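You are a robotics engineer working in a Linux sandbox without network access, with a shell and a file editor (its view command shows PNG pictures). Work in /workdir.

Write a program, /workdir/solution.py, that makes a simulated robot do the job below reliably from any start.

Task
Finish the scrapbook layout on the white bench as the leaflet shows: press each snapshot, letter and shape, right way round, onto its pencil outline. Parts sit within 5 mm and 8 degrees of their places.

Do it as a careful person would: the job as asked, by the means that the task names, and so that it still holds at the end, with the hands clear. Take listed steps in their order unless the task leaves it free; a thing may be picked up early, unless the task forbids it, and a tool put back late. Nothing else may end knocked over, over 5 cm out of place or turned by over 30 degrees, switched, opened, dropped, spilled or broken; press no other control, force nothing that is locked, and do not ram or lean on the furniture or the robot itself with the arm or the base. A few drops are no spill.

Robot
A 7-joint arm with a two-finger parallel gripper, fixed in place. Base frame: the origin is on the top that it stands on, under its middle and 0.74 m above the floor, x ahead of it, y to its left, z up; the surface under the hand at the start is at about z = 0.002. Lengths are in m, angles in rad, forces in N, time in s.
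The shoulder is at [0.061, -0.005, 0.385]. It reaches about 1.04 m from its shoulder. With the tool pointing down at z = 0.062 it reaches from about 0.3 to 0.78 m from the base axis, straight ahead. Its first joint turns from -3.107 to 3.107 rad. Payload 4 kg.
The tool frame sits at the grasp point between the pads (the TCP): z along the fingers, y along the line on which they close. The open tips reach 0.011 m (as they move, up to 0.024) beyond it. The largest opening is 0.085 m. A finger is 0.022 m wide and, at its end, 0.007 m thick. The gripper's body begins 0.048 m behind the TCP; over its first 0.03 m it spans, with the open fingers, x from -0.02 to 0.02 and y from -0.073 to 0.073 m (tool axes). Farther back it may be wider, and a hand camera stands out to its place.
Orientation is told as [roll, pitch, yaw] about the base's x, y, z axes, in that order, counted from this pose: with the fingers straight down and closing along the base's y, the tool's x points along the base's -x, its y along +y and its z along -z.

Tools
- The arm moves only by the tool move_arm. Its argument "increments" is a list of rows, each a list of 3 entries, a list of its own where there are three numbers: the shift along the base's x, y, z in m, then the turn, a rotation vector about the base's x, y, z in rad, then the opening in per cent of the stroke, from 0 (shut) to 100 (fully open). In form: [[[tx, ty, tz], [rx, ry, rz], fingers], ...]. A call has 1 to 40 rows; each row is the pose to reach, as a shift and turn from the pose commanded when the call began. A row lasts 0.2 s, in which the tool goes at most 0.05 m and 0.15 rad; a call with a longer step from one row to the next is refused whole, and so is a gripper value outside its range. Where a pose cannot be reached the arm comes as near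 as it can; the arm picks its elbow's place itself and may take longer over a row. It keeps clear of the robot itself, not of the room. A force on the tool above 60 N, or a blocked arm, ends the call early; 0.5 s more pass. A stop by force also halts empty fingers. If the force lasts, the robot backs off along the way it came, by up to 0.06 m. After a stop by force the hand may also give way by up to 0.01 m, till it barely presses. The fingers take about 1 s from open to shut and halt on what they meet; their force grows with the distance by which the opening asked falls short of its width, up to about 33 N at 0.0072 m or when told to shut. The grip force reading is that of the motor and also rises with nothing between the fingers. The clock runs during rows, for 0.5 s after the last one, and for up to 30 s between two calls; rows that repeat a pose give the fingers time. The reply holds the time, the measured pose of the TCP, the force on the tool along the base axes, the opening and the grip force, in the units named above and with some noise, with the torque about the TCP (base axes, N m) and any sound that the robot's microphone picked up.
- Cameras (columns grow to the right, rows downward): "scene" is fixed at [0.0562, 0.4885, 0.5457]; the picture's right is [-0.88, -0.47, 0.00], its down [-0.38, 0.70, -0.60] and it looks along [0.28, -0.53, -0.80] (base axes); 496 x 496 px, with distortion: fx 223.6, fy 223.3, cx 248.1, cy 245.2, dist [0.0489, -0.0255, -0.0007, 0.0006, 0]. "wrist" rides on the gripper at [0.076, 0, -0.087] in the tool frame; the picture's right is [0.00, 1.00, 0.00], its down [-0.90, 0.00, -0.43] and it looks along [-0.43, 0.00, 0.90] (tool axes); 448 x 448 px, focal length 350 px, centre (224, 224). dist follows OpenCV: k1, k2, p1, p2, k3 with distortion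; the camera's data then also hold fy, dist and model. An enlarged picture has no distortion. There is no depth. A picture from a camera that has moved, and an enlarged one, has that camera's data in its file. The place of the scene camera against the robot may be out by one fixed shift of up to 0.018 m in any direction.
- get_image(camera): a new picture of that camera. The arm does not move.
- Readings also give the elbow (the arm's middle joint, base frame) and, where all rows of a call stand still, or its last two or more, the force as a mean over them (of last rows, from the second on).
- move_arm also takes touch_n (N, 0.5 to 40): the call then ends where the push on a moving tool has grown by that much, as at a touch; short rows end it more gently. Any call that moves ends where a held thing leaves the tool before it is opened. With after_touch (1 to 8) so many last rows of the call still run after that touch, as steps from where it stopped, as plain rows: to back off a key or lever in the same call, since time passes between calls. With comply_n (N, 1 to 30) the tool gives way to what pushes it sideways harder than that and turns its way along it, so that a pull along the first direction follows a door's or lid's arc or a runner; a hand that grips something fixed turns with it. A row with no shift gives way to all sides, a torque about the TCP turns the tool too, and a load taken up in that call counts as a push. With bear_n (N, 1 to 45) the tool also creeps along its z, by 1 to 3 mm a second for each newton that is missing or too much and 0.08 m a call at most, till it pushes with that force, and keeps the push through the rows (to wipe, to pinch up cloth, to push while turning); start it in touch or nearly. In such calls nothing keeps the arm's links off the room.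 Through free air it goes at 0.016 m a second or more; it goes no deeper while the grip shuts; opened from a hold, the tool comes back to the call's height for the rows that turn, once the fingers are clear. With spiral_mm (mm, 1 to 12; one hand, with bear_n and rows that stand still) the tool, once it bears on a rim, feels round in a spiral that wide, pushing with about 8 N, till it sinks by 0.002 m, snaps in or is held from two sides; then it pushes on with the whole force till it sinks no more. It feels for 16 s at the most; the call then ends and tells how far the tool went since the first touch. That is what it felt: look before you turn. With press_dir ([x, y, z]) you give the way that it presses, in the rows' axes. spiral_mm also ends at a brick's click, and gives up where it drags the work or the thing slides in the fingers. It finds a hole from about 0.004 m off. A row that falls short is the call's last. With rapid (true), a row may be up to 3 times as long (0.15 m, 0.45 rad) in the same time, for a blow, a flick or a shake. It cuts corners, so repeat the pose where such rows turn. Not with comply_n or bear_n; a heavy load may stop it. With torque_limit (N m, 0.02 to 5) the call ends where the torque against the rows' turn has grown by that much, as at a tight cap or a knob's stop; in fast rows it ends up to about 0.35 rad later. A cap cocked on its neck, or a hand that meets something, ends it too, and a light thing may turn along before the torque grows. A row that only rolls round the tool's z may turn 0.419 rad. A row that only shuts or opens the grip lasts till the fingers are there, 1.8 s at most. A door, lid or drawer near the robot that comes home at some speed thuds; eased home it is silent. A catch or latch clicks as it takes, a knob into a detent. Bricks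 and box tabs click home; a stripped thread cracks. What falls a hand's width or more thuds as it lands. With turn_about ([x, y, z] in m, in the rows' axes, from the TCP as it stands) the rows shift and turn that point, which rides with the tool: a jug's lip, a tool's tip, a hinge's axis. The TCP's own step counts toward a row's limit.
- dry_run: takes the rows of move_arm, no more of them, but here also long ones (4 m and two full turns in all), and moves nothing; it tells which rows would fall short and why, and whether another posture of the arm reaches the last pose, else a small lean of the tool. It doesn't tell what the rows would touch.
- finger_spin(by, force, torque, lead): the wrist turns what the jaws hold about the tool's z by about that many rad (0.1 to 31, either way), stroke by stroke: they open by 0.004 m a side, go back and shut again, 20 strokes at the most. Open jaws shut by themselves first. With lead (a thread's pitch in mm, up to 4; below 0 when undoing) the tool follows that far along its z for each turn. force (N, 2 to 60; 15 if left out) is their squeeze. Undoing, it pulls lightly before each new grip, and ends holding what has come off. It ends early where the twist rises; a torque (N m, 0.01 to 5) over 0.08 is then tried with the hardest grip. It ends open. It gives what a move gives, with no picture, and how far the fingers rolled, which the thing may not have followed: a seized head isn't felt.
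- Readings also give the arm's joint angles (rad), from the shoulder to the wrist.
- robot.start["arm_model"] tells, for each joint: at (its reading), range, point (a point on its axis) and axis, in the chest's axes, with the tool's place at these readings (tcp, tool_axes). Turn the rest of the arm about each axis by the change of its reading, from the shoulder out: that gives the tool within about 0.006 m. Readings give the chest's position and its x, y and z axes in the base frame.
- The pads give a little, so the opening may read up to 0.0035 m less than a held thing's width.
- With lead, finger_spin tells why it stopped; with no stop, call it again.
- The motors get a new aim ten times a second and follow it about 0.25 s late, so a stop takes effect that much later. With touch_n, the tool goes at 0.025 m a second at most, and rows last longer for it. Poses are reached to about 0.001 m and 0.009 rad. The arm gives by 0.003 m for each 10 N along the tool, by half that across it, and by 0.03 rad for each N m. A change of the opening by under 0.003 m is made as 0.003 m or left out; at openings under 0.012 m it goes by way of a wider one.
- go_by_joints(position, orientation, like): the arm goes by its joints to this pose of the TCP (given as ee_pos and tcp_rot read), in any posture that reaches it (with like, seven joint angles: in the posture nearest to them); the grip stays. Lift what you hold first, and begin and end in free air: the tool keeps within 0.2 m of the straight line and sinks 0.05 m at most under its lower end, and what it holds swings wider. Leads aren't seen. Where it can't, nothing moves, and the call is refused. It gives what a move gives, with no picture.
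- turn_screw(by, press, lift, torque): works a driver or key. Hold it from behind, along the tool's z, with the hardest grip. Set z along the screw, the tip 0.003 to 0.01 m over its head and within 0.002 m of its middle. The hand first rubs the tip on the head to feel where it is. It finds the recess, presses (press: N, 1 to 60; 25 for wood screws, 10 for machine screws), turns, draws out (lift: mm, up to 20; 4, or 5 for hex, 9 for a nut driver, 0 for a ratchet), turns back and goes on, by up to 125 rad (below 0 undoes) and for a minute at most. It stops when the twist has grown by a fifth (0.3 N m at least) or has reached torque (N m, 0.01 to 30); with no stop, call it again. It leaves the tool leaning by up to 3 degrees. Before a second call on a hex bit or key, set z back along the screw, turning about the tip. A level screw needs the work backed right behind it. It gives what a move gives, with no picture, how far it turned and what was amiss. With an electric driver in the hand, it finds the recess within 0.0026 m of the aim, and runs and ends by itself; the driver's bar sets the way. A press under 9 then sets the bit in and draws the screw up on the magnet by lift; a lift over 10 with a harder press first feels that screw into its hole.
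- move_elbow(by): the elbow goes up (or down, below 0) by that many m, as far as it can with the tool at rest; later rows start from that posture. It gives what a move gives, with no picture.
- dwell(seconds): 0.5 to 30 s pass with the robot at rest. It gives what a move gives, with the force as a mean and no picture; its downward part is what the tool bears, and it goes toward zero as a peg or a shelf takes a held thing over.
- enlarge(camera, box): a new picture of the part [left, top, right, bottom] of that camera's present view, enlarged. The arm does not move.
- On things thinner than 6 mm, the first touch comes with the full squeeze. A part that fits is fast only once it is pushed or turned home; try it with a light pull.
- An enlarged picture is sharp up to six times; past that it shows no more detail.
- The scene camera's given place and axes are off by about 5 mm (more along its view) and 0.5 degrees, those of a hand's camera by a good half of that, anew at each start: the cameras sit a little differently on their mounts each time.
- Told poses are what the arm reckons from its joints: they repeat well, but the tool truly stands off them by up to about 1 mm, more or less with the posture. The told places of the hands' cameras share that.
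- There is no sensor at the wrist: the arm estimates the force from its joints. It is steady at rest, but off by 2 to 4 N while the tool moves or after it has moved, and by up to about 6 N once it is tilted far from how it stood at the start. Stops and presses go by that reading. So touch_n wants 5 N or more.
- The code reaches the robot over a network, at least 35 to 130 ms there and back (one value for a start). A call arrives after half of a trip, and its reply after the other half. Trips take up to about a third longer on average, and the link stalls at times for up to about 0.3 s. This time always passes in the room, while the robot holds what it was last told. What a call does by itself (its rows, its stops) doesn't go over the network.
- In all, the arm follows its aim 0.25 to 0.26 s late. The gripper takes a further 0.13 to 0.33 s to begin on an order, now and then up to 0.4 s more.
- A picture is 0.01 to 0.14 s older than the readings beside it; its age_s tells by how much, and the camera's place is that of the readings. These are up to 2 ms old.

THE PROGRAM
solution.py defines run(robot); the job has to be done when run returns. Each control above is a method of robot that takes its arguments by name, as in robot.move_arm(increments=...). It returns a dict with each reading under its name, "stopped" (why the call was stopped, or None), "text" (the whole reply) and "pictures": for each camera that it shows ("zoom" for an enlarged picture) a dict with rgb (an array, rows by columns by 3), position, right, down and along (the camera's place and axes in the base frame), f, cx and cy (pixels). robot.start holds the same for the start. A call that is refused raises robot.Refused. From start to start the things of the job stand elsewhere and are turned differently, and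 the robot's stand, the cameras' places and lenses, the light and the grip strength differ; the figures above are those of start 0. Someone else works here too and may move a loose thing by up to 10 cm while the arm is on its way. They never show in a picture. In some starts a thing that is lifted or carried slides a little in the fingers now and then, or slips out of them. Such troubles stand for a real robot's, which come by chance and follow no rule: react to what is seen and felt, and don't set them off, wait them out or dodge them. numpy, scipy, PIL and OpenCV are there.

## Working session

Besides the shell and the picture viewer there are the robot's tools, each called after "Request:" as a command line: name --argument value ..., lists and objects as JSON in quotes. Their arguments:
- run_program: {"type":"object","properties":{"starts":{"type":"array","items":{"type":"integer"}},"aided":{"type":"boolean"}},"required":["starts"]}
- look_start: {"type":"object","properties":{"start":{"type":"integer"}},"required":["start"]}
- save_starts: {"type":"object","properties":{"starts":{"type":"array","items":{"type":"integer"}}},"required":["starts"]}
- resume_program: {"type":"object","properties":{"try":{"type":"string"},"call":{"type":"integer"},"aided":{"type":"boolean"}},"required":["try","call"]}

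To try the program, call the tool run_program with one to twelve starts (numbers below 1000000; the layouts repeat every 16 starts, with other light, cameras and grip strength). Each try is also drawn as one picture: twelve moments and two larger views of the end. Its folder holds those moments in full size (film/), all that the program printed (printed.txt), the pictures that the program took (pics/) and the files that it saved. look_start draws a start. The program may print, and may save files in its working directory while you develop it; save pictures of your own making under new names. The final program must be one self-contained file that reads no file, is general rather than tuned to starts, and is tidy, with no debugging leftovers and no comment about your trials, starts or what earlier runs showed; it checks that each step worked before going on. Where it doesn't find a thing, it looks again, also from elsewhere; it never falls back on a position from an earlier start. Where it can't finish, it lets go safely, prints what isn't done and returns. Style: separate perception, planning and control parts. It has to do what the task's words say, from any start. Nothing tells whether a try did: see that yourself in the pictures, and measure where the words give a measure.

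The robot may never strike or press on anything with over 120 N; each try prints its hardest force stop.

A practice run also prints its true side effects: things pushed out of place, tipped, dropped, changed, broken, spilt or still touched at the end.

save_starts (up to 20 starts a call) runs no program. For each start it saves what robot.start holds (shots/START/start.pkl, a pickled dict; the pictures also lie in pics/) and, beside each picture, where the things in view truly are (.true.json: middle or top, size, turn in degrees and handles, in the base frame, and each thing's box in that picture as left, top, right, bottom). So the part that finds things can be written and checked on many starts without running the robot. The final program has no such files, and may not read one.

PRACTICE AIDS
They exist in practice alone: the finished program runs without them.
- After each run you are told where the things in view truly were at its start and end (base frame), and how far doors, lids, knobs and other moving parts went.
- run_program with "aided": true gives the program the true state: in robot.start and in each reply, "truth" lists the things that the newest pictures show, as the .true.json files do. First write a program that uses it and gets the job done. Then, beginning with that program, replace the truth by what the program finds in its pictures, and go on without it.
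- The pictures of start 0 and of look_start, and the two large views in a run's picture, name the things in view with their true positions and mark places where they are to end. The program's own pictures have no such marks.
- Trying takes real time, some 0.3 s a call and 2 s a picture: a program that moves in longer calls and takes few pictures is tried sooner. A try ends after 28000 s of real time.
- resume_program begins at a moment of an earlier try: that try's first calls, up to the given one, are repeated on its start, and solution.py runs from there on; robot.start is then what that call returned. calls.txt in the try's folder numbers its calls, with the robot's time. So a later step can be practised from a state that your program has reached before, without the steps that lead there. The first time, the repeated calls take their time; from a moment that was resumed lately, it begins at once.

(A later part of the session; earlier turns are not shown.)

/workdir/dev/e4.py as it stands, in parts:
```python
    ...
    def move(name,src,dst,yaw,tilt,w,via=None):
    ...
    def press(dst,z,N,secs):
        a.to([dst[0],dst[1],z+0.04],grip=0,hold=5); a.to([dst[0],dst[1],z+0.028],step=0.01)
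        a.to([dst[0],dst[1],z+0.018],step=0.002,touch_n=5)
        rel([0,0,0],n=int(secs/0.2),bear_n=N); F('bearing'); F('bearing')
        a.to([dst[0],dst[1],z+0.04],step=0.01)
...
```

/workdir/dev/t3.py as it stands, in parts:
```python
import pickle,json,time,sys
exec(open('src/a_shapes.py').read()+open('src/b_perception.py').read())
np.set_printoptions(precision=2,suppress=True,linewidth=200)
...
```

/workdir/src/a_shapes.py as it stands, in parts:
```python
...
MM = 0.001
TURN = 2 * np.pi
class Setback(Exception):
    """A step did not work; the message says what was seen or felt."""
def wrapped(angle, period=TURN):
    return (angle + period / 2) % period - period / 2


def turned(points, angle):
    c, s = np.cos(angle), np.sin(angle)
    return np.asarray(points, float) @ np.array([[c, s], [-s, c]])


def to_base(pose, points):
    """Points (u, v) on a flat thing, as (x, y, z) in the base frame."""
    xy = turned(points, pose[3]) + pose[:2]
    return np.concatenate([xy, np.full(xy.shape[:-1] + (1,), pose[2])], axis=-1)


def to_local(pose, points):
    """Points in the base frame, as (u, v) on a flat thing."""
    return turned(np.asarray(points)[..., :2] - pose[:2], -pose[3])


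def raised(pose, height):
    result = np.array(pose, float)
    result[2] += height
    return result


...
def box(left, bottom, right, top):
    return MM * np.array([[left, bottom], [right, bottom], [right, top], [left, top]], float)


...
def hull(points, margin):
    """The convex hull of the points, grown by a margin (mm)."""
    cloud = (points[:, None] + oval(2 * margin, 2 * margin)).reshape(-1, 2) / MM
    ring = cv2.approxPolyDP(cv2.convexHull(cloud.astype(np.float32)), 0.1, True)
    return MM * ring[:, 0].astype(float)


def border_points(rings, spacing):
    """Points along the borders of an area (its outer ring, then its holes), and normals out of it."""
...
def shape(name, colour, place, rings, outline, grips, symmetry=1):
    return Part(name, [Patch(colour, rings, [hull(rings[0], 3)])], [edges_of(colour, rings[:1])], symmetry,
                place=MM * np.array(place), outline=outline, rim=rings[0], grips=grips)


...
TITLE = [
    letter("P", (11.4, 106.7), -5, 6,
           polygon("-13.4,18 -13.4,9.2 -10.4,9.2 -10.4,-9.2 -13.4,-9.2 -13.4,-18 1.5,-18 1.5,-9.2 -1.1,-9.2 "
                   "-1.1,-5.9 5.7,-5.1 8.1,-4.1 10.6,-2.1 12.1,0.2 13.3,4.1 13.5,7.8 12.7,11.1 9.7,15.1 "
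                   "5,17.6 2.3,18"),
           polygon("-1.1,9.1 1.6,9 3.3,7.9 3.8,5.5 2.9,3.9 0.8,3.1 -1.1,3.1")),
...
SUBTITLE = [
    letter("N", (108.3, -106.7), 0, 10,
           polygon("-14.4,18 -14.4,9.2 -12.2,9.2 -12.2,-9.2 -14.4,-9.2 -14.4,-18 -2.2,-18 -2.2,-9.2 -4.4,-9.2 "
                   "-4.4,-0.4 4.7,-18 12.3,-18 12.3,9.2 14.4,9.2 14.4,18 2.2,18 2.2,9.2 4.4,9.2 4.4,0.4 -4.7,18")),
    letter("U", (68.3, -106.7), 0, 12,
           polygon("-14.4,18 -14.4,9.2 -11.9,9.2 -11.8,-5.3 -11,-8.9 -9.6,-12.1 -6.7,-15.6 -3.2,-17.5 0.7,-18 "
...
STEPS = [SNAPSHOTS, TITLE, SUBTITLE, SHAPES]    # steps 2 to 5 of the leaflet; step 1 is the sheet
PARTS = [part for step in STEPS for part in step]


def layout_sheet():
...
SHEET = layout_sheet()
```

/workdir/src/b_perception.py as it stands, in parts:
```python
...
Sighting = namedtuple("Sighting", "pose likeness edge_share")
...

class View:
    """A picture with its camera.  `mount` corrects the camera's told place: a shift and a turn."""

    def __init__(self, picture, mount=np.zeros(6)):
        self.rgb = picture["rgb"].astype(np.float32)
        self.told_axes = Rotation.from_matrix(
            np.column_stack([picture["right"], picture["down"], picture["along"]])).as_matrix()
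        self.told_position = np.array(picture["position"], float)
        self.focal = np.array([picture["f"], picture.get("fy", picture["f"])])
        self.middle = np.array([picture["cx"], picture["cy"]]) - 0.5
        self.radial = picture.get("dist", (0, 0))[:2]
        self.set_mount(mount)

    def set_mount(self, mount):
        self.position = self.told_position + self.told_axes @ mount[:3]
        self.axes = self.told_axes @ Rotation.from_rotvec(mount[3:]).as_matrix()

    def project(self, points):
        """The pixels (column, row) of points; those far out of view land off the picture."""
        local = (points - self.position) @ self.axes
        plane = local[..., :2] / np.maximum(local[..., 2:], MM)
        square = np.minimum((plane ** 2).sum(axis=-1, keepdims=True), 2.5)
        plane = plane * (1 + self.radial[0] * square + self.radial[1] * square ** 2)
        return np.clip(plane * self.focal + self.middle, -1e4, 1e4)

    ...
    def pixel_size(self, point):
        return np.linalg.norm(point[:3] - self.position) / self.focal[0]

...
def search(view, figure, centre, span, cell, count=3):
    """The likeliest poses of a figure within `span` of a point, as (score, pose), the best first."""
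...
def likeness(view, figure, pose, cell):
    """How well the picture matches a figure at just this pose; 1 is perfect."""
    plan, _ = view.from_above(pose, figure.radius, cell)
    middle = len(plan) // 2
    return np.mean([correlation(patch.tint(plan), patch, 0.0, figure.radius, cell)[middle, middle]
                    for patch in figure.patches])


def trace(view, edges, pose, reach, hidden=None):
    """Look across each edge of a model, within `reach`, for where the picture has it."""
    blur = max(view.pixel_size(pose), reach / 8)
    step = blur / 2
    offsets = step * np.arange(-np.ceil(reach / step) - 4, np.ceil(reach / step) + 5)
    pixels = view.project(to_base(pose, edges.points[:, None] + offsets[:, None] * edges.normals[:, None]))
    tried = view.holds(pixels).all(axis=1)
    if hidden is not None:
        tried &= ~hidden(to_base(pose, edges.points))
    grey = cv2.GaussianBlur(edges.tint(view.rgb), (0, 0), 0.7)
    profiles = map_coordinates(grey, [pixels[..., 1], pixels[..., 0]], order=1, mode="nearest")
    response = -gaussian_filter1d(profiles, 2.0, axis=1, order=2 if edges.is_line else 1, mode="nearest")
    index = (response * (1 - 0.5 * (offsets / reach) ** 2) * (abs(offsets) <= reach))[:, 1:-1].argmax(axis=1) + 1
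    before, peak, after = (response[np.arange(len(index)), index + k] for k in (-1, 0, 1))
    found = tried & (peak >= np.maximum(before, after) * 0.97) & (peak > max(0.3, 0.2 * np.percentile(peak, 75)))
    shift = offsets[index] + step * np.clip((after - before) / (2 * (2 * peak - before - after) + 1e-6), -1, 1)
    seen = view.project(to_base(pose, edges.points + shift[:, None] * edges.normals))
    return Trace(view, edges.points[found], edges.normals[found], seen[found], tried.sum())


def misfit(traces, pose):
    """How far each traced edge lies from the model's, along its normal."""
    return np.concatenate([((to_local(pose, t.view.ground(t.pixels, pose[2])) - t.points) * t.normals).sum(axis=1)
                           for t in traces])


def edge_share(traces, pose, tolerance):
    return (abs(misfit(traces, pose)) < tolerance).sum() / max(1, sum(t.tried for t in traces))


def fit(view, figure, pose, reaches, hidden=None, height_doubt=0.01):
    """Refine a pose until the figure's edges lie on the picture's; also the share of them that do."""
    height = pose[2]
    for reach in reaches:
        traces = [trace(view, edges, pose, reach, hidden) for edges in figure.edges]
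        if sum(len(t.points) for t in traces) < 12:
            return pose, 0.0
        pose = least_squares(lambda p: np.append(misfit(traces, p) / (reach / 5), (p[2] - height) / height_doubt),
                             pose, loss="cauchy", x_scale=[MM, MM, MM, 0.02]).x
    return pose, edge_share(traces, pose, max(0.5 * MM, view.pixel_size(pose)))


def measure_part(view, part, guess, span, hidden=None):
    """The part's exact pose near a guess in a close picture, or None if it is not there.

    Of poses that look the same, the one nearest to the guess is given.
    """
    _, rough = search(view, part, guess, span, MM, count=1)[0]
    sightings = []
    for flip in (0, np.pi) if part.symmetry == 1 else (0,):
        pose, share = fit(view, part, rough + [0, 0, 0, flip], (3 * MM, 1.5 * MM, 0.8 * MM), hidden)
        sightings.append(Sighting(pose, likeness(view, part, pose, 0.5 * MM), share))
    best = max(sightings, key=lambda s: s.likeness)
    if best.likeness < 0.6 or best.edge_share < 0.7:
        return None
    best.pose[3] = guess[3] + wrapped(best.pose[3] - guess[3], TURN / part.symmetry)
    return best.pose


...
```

View /workdir/runs/005_start0/film.png

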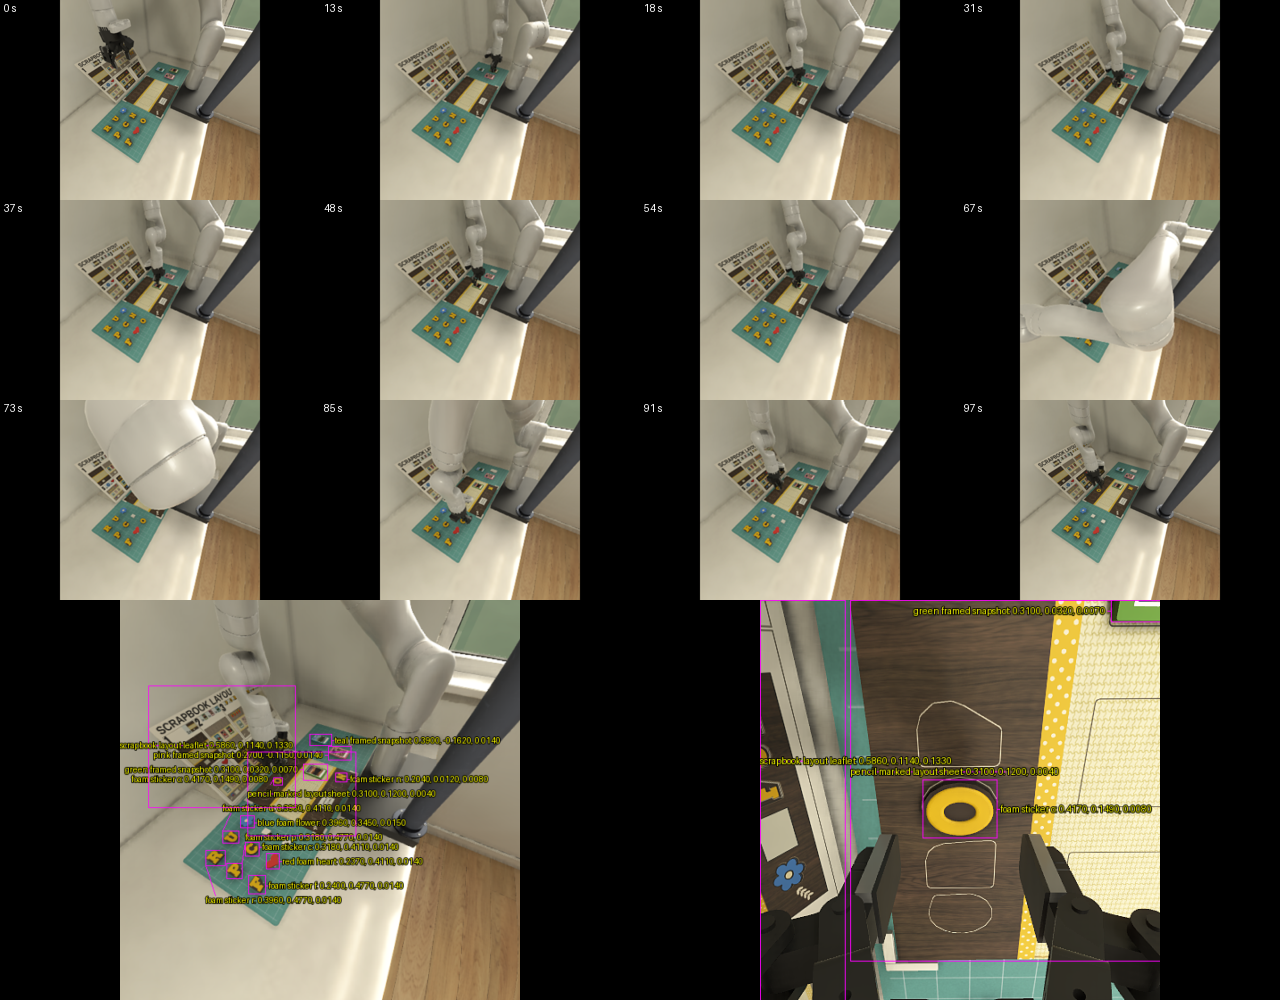

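```bash
cd /workdir && python3 - <<'EOF'
import re
s=open('src/b_perception.py').read()
old=s[s.index('class View:'):s.index('    def project(self, points):')]
new='''class View:
    """A picture with its camera, which sits at `mount` (a shift and a turn) from the point `anchor`."""

    def __init__(self, picture, anchor, mount=np.zeros(6)):
        self.rgb = picture["rgb"].astype(np.float32)
        self.told_axes = camera_axes(picture)
        self.anchor = np.array(anchor, float)
        self.focal = np.array([picture["f"], picture.get("fy", picture["f"])])
        self.middle = np.array([picture["cx"], picture["cy"]]) - 0.5
        self.radial = picture.get("dist", (0, 0))[:2]
        self.set_mount(mount)

    def set_mount(self, mount):
        self.position = self.anchor + self.told_axes @ mount[:3]
        self.axes = self.told_axes @ Rotation.from_rotvec(mount[3:]).as_matrix()

'''
s=s.replace(old,new)
s=s.replace('''class View:
''','''def camera_axes(picture):
    return Rotation.from_matrix(np.column_stack([picture["right"], picture["down"], picture["along"]])).as_matrix()


class View:
''')
s=s.replace("def trace(view, edges, pose, reach, hidden=None):","def trace(view, edges, pose, reach):")
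s=s.replace('''    if hidden is not None:
        tried &= ~hidden(to_base(pose, edges.points))
''','')
s=s.replace("def fit(view, figure, pose, reaches, hidden=None, height_doubt=0.01):","def fit(view, figure, pose, reaches, height_doubt=0.01):")
s=s.replace("traces = [trace(view, edges, pose, reach, hidden) for edges in figure.edges]","traces = [trace(view, edges, pose, reach) for edges in figure.edges]")
s=s[:s.index('def measure_part(')]
s+='''def best_sighting(view, part, guess, span):
    """The best fit of a part near a guess.  Of poses that look the same, it is the one nearest the guess."""
    _, rough = search(view, part, guess, span, part.radius / 25, count=1)[0]
    sightings = []
    for flip in (0, np.pi) if part.symmetry == 1 else (0,):
        pose, share = fit(view, part, rough + [0, 0, 0, flip], (3 * MM, 1.5 * MM, 0.8 * MM))
        pose[3] = guess[3] + wrapped(pose[3] - guess[3], TURN / part.symmetry)
        sightings.append(Sighting(pose, likeness(view, part, pose, 0.5 * MM), share))
    return max(sightings, key=lambda s: s.likeness + 0.005 * np.cos(s.pose[3] - guess[3]))


def measure_part(view, part, guess, span):
    """The part's exact pose near a guess in a close picture, or None if it is not there."""
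    seen = best_sighting(view, part, guess, span)
    if seen.likeness < 0.65 or seen.edge_share < 0.65 or abs(seen.pose[2] - guess[2]) > 0.02:
        return None
    if part in LETTERS and seen.likeness < 0.95:
        rivals = (best_sighting(view, other, seen.pose, 5 * MM) for other in LETTERS if other is not part)
        if any(rival.likeness > seen.likeness for rival in rivals):
            return None
    return seen.pose


def measure_sheet(view, guess, span, height_doubt=0.01):
    """The sheet's pose near a guess, or None if its band and outlines are not to be seen there."""
    _, rough = search(view, SHEET, guess, span, 4 * MM, count=1)[0]
    fits = [fit(view, SHEET, rough + [0, 0, 0, flip], (10 * MM, 4 * MM, 2 * MM), height_doubt) for flip in (0, np.pi)]
    pose, share = max(fits, key=lambda result: result[1])
    return pose if share > 0.55 else None


def calibrate(views, sheet, mount):
    """The sheet's pose and the hand camera's true mount, from pictures taken from several sides.

    The sheet's height is kept.  The share of its edges that then agree is given too.
    """
    traces = []
    for view in views:
        own, _ = fit(view, SHEET, sheet, (10 * MM, 4 * MM, 2 * MM))
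        traces += [trace(view, edges, own, 1.5 * MM) for edges in SHEET.edges]
    guess = np.append(sheet, mount)
    doubt = np.array([0.1, 0.1, 0.01 * MM, 1.0] + [4 * MM] * 3 + [0.01] * 3)

    def residuals(values):
        for view in views:
            view.set_mount(values[4:])
        return np.append(misfit(traces, values[:4]) / MM, (values - guess) / doubt)

    values = least_squares(residuals, guess, loss="soft_l1", x_scale=MM).x
    residuals(values)
    return values[:4], values[4:], edge_share(traces, values[:4], MM)
'''
open('src/b_perception.py','w').write(s)
a=open('src/a_shapes.py').read()
a=a.replace('''PARTS = [part for step in STEPS for part in step]
''','''PARTS = [part for step in STEPS for part in step]
LETTERS = TITLE + SUBTITLE
''')
open('src/a_shapes.py','w').write(a)
EOF
cat > src/c_planning.py <<'EOF'


# ======================================================================================
# Planning
# ======================================================================================

STROKE = 0.085                                  # the gripper's largest opening
FINGER_WIDTH, FINGER_THICKNESS = 22 * MM, 8 * MM
FINGER_GAP = 6 * MM                             # between an open finger and the part
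TIP_LIFT = 1.2 * MM                             # of the fingertips over a gripped part's foot
CARRY_HEIGHT = 28 * MM                          # of a carried part's foot over the sheet
CLOSE_LOOK = 0.055                              # how far the hand backs off from a part to see it
LEANS = (0.0, 0.1, 0.2, 0.3, 0.4, 0.5, 0.6, 0.7, -0.1, -0.2, -0.3)

# In the tool frame: the camera, its line of sight, the wrist's centre, and balls that enclose the hand.
CAMERA, SIGHT, WRIST = np.array([0.076, 0, -0.087]), np.array([-0.43, 0, 0.903]), np.array([0, 0, -0.31])
HAND_BALLS = np.array([[0, side * 0.03, 0.01, 0.016] for side in (-1, 1)]
                      + [[0, side * 0.048, depth, 0.02] for side in (-1, 1) for depth in (-0.045, -0.075)]
                      + [[0.082, side * 0.033, -0.098, 0.022] for side in (-1, 0, 1)]
                      + [[0, 0, depth, 0.048] for depth in (-0.11, -0.17, -0.24, -0.31)])

# A way to hold a part: the hand's yaw is the part's plus `twist`.
Hold = namedtuple("Hold", "grip twist lean")
# A way to move a part: the hold, and the whole turns that the hand adds on the way.
Plan = namedtuple("Plan", "hold extra_turn")


def lifted(hand, height):
    return hand + np.array([0, 0, height, 0, 0])


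def on_hand(hands, points):
    """Points of the tool frame in the base frame; an array (hands..., points, 3)."""
    x, y, z, yaw, lean = np.moveaxis(np.asarray(hands)[..., None], -2, 0)
    a, b, c = (np.atleast_2d(points) * [-1, 1, -1]).T
    ahead, up = a * np.cos(lean) + c * np.sin(lean), c * np.cos(lean) - a * np.sin(lean)
    return np.stack([x + ahead * np.cos(yaw) - b * np.sin(yaw), y + ahead * np.sin(yaw) + b * np.cos(yaw), z + up], -1)


def hand_with(tool_point, point, yaw, lean):
    """The hand's pose that puts a point of the tool frame on a point of the base frame."""
    return np.append(point[:3] - on_hand(np.array([0, 0, 0, yaw, lean]), tool_point)[0], [yaw, lean])


def backed_off(hand, distance):
    return np.append(on_hand(hand, [0, 0, -distance])[0], hand[3:])


def lowest_corner(opening, lean):
    """The fingertips' lowest point in the tool frame.  They swing forward on their links as they shut."""
    link, hinge = 0.0572, 0.006
    swing = np.sqrt(link ** 2 - (opening / 2 - hinge) ** 2) - np.sqrt(link ** 2 - (STROKE / 2 - hinge) ** 2)
    return np.array([-np.sign(lean) * FINGER_WIDTH / 2, 0, 0.0113 + swing])


def gripping(part, pose, hold):
    """The hand's pose that holds a part, with the middle of the pads' contact on the grip's centre."""
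    yaw, slope = pose[3] + hold.twist, np.tan(max(abs(hold.lean), 0.01))
    corner_to_middle = np.sign(hold.lean) * np.clip(5 * MM / 3 * (1 / slope - slope), 0, FINGER_WIDTH / 2)
    corner = to_base(raised(pose, TIP_LIFT - part.thickness), hold.grip.centre)
    corner[:2] += turned([corner_to_middle, 0], yaw)
    return hand_with(lowest_corner(hold.grip.width, hold.lean), corner, yaw, hold.lean)


def poking(point, yaw, lean):
    """The hand's pose whose shut fingertips just touch a point."""
    return hand_with(lowest_corner(0, lean), point, yaw, lean)


def aligned(hand, held, goal):
    """The hand's pose that brings a held part over its goal, at the same height."""
    turn = wrapped(goal[3] - held[3])
    return np.concatenate([goal[:2] + turned(hand[:2] - held[:2], turn), hand[2:] + [0, turn, 0]])


def pose_error(pose, goal):
    """How far a flat thing is from a goal: sideways, in height, and in its turn."""
    return np.linalg.norm((pose - goal)[:2]), abs(pose[2] - goal[2]), abs(wrapped(pose[3] - goal[3]))


def wrist_roll(hands, shoulder):
    """Roughly the angle of the arm's last joint."""
    x, y, _ = np.moveaxis(on_hand(hands, WRIST)[..., 0, :] - shoulder, -1, 0)
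    return hands[..., 3] + np.pi - np.arctan2(y, x)


def finger_room(pose, grip, level, obstacles):
    """How far the open fingers stay from the obstacles (points x, y, top) that rise above a level."""
    along, across = abs(turned(to_local(pose, obstacles[obstacles[:, 2] > level]) - grip.centre, -grip.angle)).T
    half = (FINGER_GAP + FINGER_THICKNESS) / 2
    return np.maximum(abs(along - grip.width / 2 - half) - half, across - FINGER_WIDTH / 2).min(initial=1.0)


class Bench:
    """What is known of the bench: the sheet, where each part was last seen, and the room for the hand."""

    def __init__(self, shoulder):
        self.shoulder = shoulder
        self.sheet = None
        self.poses = {}
        self.risers = []

    def goal(self, part):
        return np.append(to_base(raised(self.sheet, part.thickness), part.place), self.sheet[3])

    def in_front_of_leaflet(self, point):
        u, v = to_local(self.sheet, point)
        return v < 0.215 or abs(u) > 0.4

    def note_risers(self):
        """Parts that lie high at first rest on small blocks, which stay behind."""
        self.risers = [to_base(raised(pose, -part.thickness - MM), border_points([box(-9, -9, 9, 9)], 3 * MM)[0])
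                       for part, pose in self.poses.items() if pose[2] - part.thickness > self.sheet[2] + 3 * MM]

    def obstacles(self, but):
        """Points (x, y, top) round everything on the bench but one part."""
        bracket = border_points([box(153, 125, 159, 159)], 3 * MM)[0]
        brackets = np.vstack([leg * [u, v] for leg in (bracket, bracket[:, ::-1]) for u in (-1, 1) for v in (-1, 1)])
        parts = [to_base(pose, border_points([part.rim], 3 * MM)[0])
                 for part, pose in self.poses.items() if part is not but]
        return np.vstack([to_base(raised(self.sheet, 5 * MM), brackets), *self.risers, *parts])

    def parts_on_outline(self, part):
        """The other parts that lie on a part's outline."""
        ring = (hull(part.rim, 0.5) / MM).astype(np.float32)

        def covers(other):
            rim = to_local(self.goal(part), to_base(self.poses[other], hull(other.rim, 0.5))) / MM
            return cv2.intersectConvexConvex(ring, rim.astype(np.float32))[0] > 0
        return [other for other in self.poses if other is not part and covers(other)]

    def strain(self, hands):
        """By how much (m) hand poses break the arm's limits or enter the things around; 0 if they are fine."""
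        span = np.linalg.norm(on_hand(hands, WRIST)[..., 0, :] - self.shoulder, axis=-1)
        breaches = [0.252 - span, span - 0.70, 0.1 * (abs(wrist_roll(hands, self.shoulder)) - 3.0)]
        centres, radii = on_hand(hands, HAND_BALLS[:, :3]), HAND_BALLS[:, 3]
        x, y, z = np.moveaxis(centres, -1, 0)
        depths = [np.minimum.reduce([0.13 - x, y + 0.12, 0.24 - y, 0.10 - z])]          # the robot's stand
        if self.sheet is not None:
            (u, v), height = np.moveaxis(to_local(self.sheet, centres), -1, 0), z - self.sheet[2]
            leaflet = np.minimum.reduce([0.89 * (v - 0.16) - 0.45 * height, 0.28 - height, 0.32 - abs(u)])
            depths += [leaflet, v - 0.37, u - 0.53]                                     # and the two walls
        breaches += [(depth + radii).max(axis=-1) for depth in depths]
        return np.maximum(breaches, 0).sum(axis=0)

    def effort(self, hands, now):
        """A cost for hand poses: breaches, a wound-up wrist, and the turn from the present pose."""
        wound = np.maximum(abs(wrist_roll(hands, self.shoulder)) - 1.8, 0)
        return 1000 * self.strain(hands) + 0.6 * wound ** 2 + 0.03 * abs(hands[..., 3] - now[3])

    def route(self, start, end):
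        """Hand poses from one to another: a straight line, bowed outward or upward where it has to be."""
        share = np.linspace(0, 1, 31)[:, None]
        line = start + share * (end - start)
        outward = on_hand(line[len(line) // 2], WRIST)[0, :2] - self.shoulder[:2]
        bows = np.array([[*(out * outward / np.linalg.norm(outward)), up, 0, 0]
                         for out in 0.02 * np.arange(-6, 13) for up in (0, 0.02, 0.04, 0.08, 0.12, 0.2)])
        paths = line + np.sin(np.pi * share) * bows[:, None]
        costs = 1000 * self.strain(paths).mean(axis=1) + np.linalg.norm(bows * [1, 1, 3, 0, 0], axis=1)
        return paths[costs.argmin()]

    def viewpoint(self, point, distance, now, unlike=()):
        """A hand pose that sees a point steeply from a distance, from another side than the yaws `unlike`."""
        hands = np.array([hand_with(CAMERA + distance * SIGHT, point, yaw, lean)
                          for yaw in np.arange(-9, 3, 0.2) for lean in LEANS])
        costs = self.effort(hands, now) + 2 * (hands[:, 4] - 0.3) ** 2
        for yaw in unlike:
            costs += 5 * (abs(wrapped(hands[:, 3] - yaw)) < 1.3)
        return hands[costs.argmin()]

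    def touch_pose(self, point, now):
        """A hand pose that touches a point with the shut fingertips, leaning as little as may be."""
        hands = np.array([poking(point, yaw, lean) for yaw in now[3] + np.arange(-30, 31) / 5 for lean in LEANS])
        costs = self.effort(hands, now) + 1000 * self.strain(lifted(hands, 0.03)) + abs(hands[:, 4])
        return hands[costs.argmin()]

    def carrying(self, part, pose, hold):
        """The hand's pose that holds a part over a pose, at the height for carrying."""
        level = max(self.sheet[2] + CARRY_HEIGHT + part.thickness, pose[2] + 0.012)
        return gripping(part, raised(pose, level - pose[2]), hold)

    def plans(self, part, goal, now):
        """The ways to move a part to a goal that the arm can reach and the fingers have room for, best first."""
        pose, obstacles = self.poses[part], self.obstacles(but=part)
        ranked = []
        for grip in part.grips:
            room = min(finger_room(end, grip, end[2] - part.thickness + 2 * MM, obstacles) for end in (pose, goal))
            crowding = np.clip(1.5 - room / (2 * MM), 0, 6)
            twists = wrapped(pose[3] + grip.angle - np.pi / 2) - pose[3] + np.pi * np.arange(-3, 2)
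            for twist, lean, extra_turn in itertools.product(twists, LEANS, (0, -TURN, TURN)):
                plan = Plan(Hold(grip, twist, lean), extra_turn)
                hands = [hand for end in (pose, ending(pose, goal, plan))
                         for hand in (gripping(part, end, plan.hold), self.carrying(part, end, plan.hold))]
                hands = np.array(hands + [backed_off(hands[0], CLOSE_LOOK)])
                if self.strain(hands).max() < 2 * MM:
                    cost = grip.penalty + crowding + max(lean, -3 * lean) + self.effort(hands, now).max()
                    ranked.append((cost + 0.2 * abs(extra_turn), plan))
        return [plan for _, plan in sorted(ranked, key=lambda entry: entry[0])]

    def free_spots(self, part):
        """Upright poses for a part on the mat beside the sheet, clear of everything, the nearest first."""
        obstacles = self.obstacles(but=part)
        spots = [np.append(to_base(raised(self.sheet, part.thickness - MM), [side * u, v]), self.sheet[3])
                 for side in (-1, 1) for u in np.arange(0.20, 0.37, 0.02) for v in np.arange(-0.12, 0.11, 0.02)]
        room = [np.linalg.norm(obstacles[:, :2] - spot[:2], axis=1).min() - part.radius for spot in spots]
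        ranked = sorted(zip(room, spots), key=lambda entry: np.linalg.norm((entry[1] - self.poses[part])[:2])
                        - 30 * min(entry[0], 12 * MM))
        return [spot for space, spot in ranked if space > 0]


def ending(pose, goal, plan):
    """The goal, with its yaw counted on from the part's present one as the plan turns it."""
    return np.append(goal[:3], pose[3] + wrapped(goal[3] - pose[3]) + plan.extra_turn)
EOF
cat > src/d_control.py <<'EOF'


# ======================================================================================
# Control
# ======================================================================================

class Arm:
    """Moves the hand along paths and works the fingers.  `hand` is the pose that was last commanded."""

    ROW_TURN = 0.11
    ROWS_PER_CALL = 24          # so that no call turns by half a turn

    def __init__(self, robot):
        self.robot = robot
        self.reading = robot.start
        self.shoulder = np.add(robot.start["chest position"], robot.start["arm_model"]["point"][1])
        self.opening = STROKE
        self.hand, self.roll = self.measured()

    def measured(self):
        """The hand's pose, its yaw counted as the last joint is wound, and its stray roll."""
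        roll, lean, yaw = self.reading["tcp_rot"]
        hand = np.array([*self.reading["ee_pos"], yaw, lean])
        hand[3] += TURN * np.round((self.reading["joint angles"][6] - wrist_roll(hand, self.shoulder)) / TURN)
        return hand, roll

    @property
    def width(self):
        return self.reading["gripper_width"]

    @property
    def is_gripping(self):
        return self.reading["grasp_force"] > 1.0 and self.width > 0.015

    def _rows(self, hands):
        now = Rotation.from_euler("ZYX", [*self.hand[3:], self.roll])
        return [[(hand[:3] - self.hand[:3]).tolist(),
                 (Rotation.from_euler("ZY", hand[3:]) * now.inv()).as_rotvec().tolist(),
                 100 * self.opening / STROKE] for hand in hands]

    def _spaced(self, path, step):
        """Poses along a path from the present one, a row apart."""
        path = np.vstack([self.hand, path])
        legs = np.diff(path, axis=0)
        lengths = np.maximum(np.linalg.norm(legs[:, :3], axis=1) / step,
                             np.linalg.norm(legs[:, 3:], axis=1) / self.ROW_TURN)
        marks = np.append(0, np.cumsum(lengths + 1e-9))
        stops = np.linspace(0, marks[-1], int(np.ceil(marks[-1])) + 1)[1:]
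        return np.column_stack([np.interp(stops, marks, column) for column in path.T])

    def _send(self, hands, **options):
        """Run one call; tell why it ended early, if it did."""
        try:
            self.reading = self.robot.move_arm(increments=self._rows(hands), **options)
        except self.robot.Refused as refusal:
            raise Setback(f"a move was refused: {refusal}") from refusal
        measured, roll = self.measured()
        error = measured - hands[-1]
        error[3] = wrapped(error[3])
        trouble = self.reading["stopped"]
        if not trouble and (np.linalg.norm(error[:3]) > 6 * MM or abs(error[3:]).max() > 0.05):
            trouble = "the arm fell short of its pose"
        trust = 1.0 if trouble else 0.3
        self.hand, self.roll = hands[-1] + trust * error, trust * roll
        return trouble

    def follow(self, path, step=0.035, opening=None):
        """Move along a path of hand poses, and settle at its end."""
        self.opening = self.opening if opening is None else min(opening, STROKE)
        hands = self._spaced(path, step)
        hands = np.vstack([hands, hands[-1]])
        for chunk in np.array_split(hands, np.ceil(len(hands) / self.ROWS_PER_CALL)):
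            trouble = self._send(chunk)
            if trouble:
                raise Setback(trouble)

    def feel_towards(self, hand, force):
        """Move slowly toward a pose; True if a touch of this force ended the move."""
        return bool(self._send(self._spaced([hand], 3 * MM), touch_n=force))

    def stay(self, rows=3):
        """Hold still; the upward force on the tool."""
        self._send(np.tile(self.hand, (rows, 1)))
        return self.reading.get("mean force", self.reading["ft_force"])[2]

    def set_fingers(self, opening):
        """Open or close the fingers, and wait until they stand still."""
        self.opening = float(np.clip(opening, 0, STROKE))
        for _ in range(3):
            self.stay()
            if abs(self.width - self.opening) < 2.5 * MM or (self.is_gripping and self.width > self.opening):
                return

    def can_follow(self, path):
        """Whether the arm reaches every pose of a path; nothing moves."""
        hands = self._spaced(path, 0.04)
        hands = hands[np.unique(np.linspace(0, len(hands) - 1, 40).round().astype(int))]
        try:
            return "every row is in reach" in self.robot.dry_run(increments=self._rows(hands))["text"]
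        except self.robot.Refused:
            return False


class Cameras:
    """Takes pictures.  The hand camera's place is reckoned from the TCP, so that it agrees with the fingers."""

    def __init__(self, robot):
        self.robot = robot
        picture = robot.start["pictures"]["wrist"]
        lever = camera_axes(picture).T @ (picture["position"] - np.array(robot.start["ee_pos"]))
        self.mount = np.append(lever, np.zeros(3))

    def scene(self):
        picture = self.robot.get_image(camera="scene")["pictures"]["scene"]
        return View(picture, picture["position"])

    def hand(self):
        reply = self.robot.get_image(camera="wrist")
        return View(reply["pictures"]["wrist"], reply["ee_pos"], self.mount)

    def enlarged(self, view, point, radius):
        """A new, enlarged picture of a point in the hand camera's present view."""
        size = min(view.rgb.shape[:2])
        half = int(np.clip(radius / view.pixel_size(point), size / 12, size / 2))
        column, row = np.clip(view.project(point[:3]), half, size - half).astype(int).tolist()
        reply = self.robot.enlarge(camera="wrist", box=[column - half, row - half, column + half, row + half])
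        return View(reply["pictures"]["zoom"], reply["ee_pos"], self.mount)
EOF
cat > src/e_job.py <<'EOF'


# ======================================================================================
# The job
# ======================================================================================

GOOD = (2.5 * MM, 3 * MM, np.radians(4))        # a part that is off by more than this is laid again
ALLOWED = (4.5 * MM, 3 * MM, np.radians(7))     # the task's limits, less the doubt of the measurement
ATTEMPTS = 8                                    # for each part
TOUCH_FORCE, PRESS_FORCE = 5.0, 8.0             # N
SQUEEZE = 4.5 * MM
OVERVIEW = 0.34                                 # the camera's distance when it looks for things

# Points of the sheet's plane to look at: the mat on either side and the sheet, then all round.
STATIONS = [(-0.28, 0), (0.28, 0), (0, 0)] + list(itertools.product((-0.4, -0.2, 0, 0.2, 0.36), (-0.1, 0.1)))


class Job:
    def __init__(self, robot):
        self.arm = Arm(robot)
        self.cameras = Cameras(robot)
        self.bench = Bench(self.arm.shoulder)
        self.pressed = set()
        self.failed_plans = []

    def run(self):
        """Work through the leaflet's steps, checking all that is laid after each."""
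        self.retry("finding the sheet", self.find_sheet)
        self.retry("finding the parts", lambda: self.locate([p for p in PARTS if p not in self.bench.poses]))
        self.bench.note_risers()
        due = []
        for step in STEPS:
            due += step
            for _ in range(3):
                for part in self.unfinished(due):
                    self.retry(f"laying the {part.name}", lambda: self.lay(part))
                self.retry("checking the sheet", lambda: self.review(due))
                if not self.unfinished(due):
                    break
            else:
                raise Setback("parts keep leaving their outlines")

    def retry(self, what, action):
        for _ in range(ATTEMPTS):
            try:
                return action()
            except Setback as setback:
                print(f"While {what}: {setback}")
                self.let_go()
        raise Setback(f"{what} failed")

    def is_on_outline(self, part, limits):
        pose = self.bench.poses.get(part)
        return pose is not None and np.less(pose_error(pose, self.bench.goal(part)), limits).all()

    def unfinished(self, parts):
        return [part for part in parts if part not in self.pressed or not self.is_on_outline(part, ALLOWED)]

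    # ---------------------------------------------------------------- moving about

    def travel(self, hand, opening=None):
        self.arm.follow(self.bench.route(self.arm.hand, hand), opening=opening)

    def look_at(self, point, distance, unlike=()):
        self.travel(self.bench.viewpoint(point, distance, self.arm.hand, unlike), STROKE)
        return self.cameras.hand()

    def rise(self):
        """Bring the fingertips straight up, to pass over everything on the bench."""
        floor = 0.0 if self.bench.sheet is None else self.bench.sheet[2]
        shortfall = floor + CARRY_HEIGHT - on_hand(self.arm.hand, lowest_corner(0, self.arm.hand[4]))[0, 2]
        if shortfall > MM:
            self.arm.follow([lifted(self.arm.hand, shortfall)], step=0.012)

    def lower_until_touch(self, depth, force=TOUCH_FORCE):
        """Feel the way straight down by at most `depth`; how far the hand went, or None without a touch."""
        start = self.arm.hand
        return start[2] - self.arm.hand[2] if self.arm.feel_towards(lifted(start, -depth), force) else None

    def let_go(self):
        """Set down what the fingers still hold, and free the hand."""
        try:
            self.arm.stay()
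            if self.arm.is_gripping:
                tips = on_hand(self.arm.hand, lowest_corner(self.arm.width, self.arm.hand[4]))[0]
                self.lower_until_touch(tips[2] - self.bench.sheet[2] + 3 * MM)
                self.arm.set_fingers(self.arm.width + 2 * FINGER_GAP)
            self.rise()
        except Setback as setback:
            print(f"While freeing the hand: {setback}")

    # ---------------------------------------------------------------- looking

    def find_sheet(self):
        """Find the sheet, feel its height, and calibrate the hand camera on it."""
        bench = self.bench
        bench.sheet = self.glimpse_sheet()
        views, sides = [], []
        for distance in (OVERVIEW, 0.24, 0.2):
            views.append(self.look_at(bench.sheet, distance, unlike=sides))
            sides.append(self.arm.hand[3])
            if len(views) == 1:
                seen = measure_sheet(views[0], bench.sheet, 0.08)
                if seen is None:
                    raise Setback("the hand camera does not see the sheet")
                bench.sheet = seen
        bench.sheet[2] = self.feel_sheet()
        bench.sheet, self.cameras.mount, agreement = calibrate(views, bench.sheet, self.cameras.mount)
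        if agreement < 0.6:
            raise Setback("the pictures of the sheet disagree")

    def glimpse_sheet(self):
        """The sheet's rough pose, from the scene camera or else from the hand camera high over the bench."""
        if self.bench.sheet is None:
            score, pose = search(self.cameras.scene(), SHEET, np.array([0.3, 0, 0]), 0.55, 8 * MM, count=1)[0]
            if score > 0.6:
                return pose
        self.bench.sheet = None
        self.arm.follow([lifted(self.arm.hand, max(0.0, 0.38 - self.arm.hand[2]))])
        for bearing in (0, 0.6, 1.2, -0.6, -1.2):
            point = np.append(turned([0.4, 0], bearing), 0.0)
            pose = measure_sheet(self.look_at(point, 0.56), point, 0.25)
            if pose is not None:
                return pose
        raise Setback("the sheet is not to be seen")

    def feel_sheet(self):
        """The sheet's height, felt with the fingertips: the lowest touch that the pictures bear out."""
        for place in ((0.044, 0.04), (-0.044, 0.04), (0.055, 0.1)):
            point = to_base(self.bench.sheet, place)
            touch = self.bench.touch_pose(point, self.arm.hand)
            self.travel(lifted(touch, CARRY_HEIGHT), opening=0)
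            self.arm.set_fingers(0)
            depth = self.lower_until_touch(CARRY_HEIGHT + 0.012)
            height = point[2] + self.arm.hand[2] - touch[2]
            self.rise()
            if depth is not None and abs(height - point[2]) < 8 * MM:
                return height
        raise Setback("the fingertips do not meet the sheet where it is seen")

    def locate(self, parts):
        """Look for parts: first where they were last seen, then all over the bench."""
        bench, missing = self.bench, list(parts)
        last_seen = {part: bench.poses.pop(part) for part in parts if part in bench.poses}
        points = [to_base(bench.sheet, station) for station in STATIONS]
        for pose in list(last_seen.values())[:1]:
            points = [pose[:3]] + sorted(points, key=lambda point: np.linalg.norm(point - pose[:3]))
        for point in points:
            if not missing:
                break
            view = self.look_at(point, OVERVIEW)
            for part in list(missing):
                pose = self.pick_out(view, part, point, last_seen.get(part, bench.sheet)[3])
                if pose is not None:
                    bench.poses[part] = pose
                    missing.remove(part)
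        if missing:
            raise Setback("not to be seen: " + ", ".join(part.name for part in missing))

    def pick_out(self, view, part, point, yaw):
        """The part's pose in an overview, confirmed in an enlarged picture; or None."""
        level = np.append(point[:2], self.bench.sheet[2] + 0.01)
        for score, rough in search(view, part, level, 0.19, min(part.radius / 15, 2.5 * MM)):
            if score > 0.5 and self.bench.in_front_of_leaflet(rough):
                close = self.cameras.enlarged(view, rough, 1.8 * part.radius)
                pose = measure_part(close, part, np.append(rough[:3], yaw), 8 * MM)
                if pose is not None:
                    return pose
        return None

    def see(self, part, span=0.02):
        """Measure a part again from where the hand is; look for it if it is no longer there."""
        pose = measure_part(self.cameras.hand(), part, self.bench.poses[part], span)
        if pose is None:
            self.locate([part])
        else:
            self.bench.poses[part] = pose
        return pose is not None

    def review(self, parts):
        """Look at the whole sheet from above, and closely at any laid part that does not seem right."""
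        bench = self.bench
        view = self.look_at(bench.sheet, OVERVIEW)
        sheet = measure_sheet(view, bench.sheet, 0.02)
        if sheet is None or not np.less(pose_error(sheet, bench.sheet), (4 * MM, 8 * MM, 0.02)).all():
            self.find_sheet()
            view, sheet = self.look_at(bench.sheet, OVERVIEW), bench.sheet
        for part in parts:
            expected = np.append(to_base(raised(sheet, part.thickness), part.place), sheet[3])
            pose = measure_part(view, part, expected, 8 * MM)
            if pose is None or not np.less(pose_error(pose, expected), (3.5 * MM, 0.01, ALLOWED[2])).all():
                self.doubts.append(part)

    # ---------------------------------------------------------------- handling

    def lay(self, part):
        """Bring a part onto its outline and press it there."""
        bench = self.bench
        if part not in bench.poses:
            self.locate([part])
        for other in bench.parts_on_outline(part):
            self.put_aside(other)
        self.pressed.discard(part)
        for limits in (GOOD, GOOD, ALLOWED):
            if not self.is_on_outline(part, limits):
                self.move(part, bench.goal(part))
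            if self.is_on_outline(part, limits):
                self.press(part)
            if self.is_on_outline(part, limits):
                self.pressed.add(part)
                return
        raise Setback("it does not stay on its outline")
EOF
```

```text
(no output)
```

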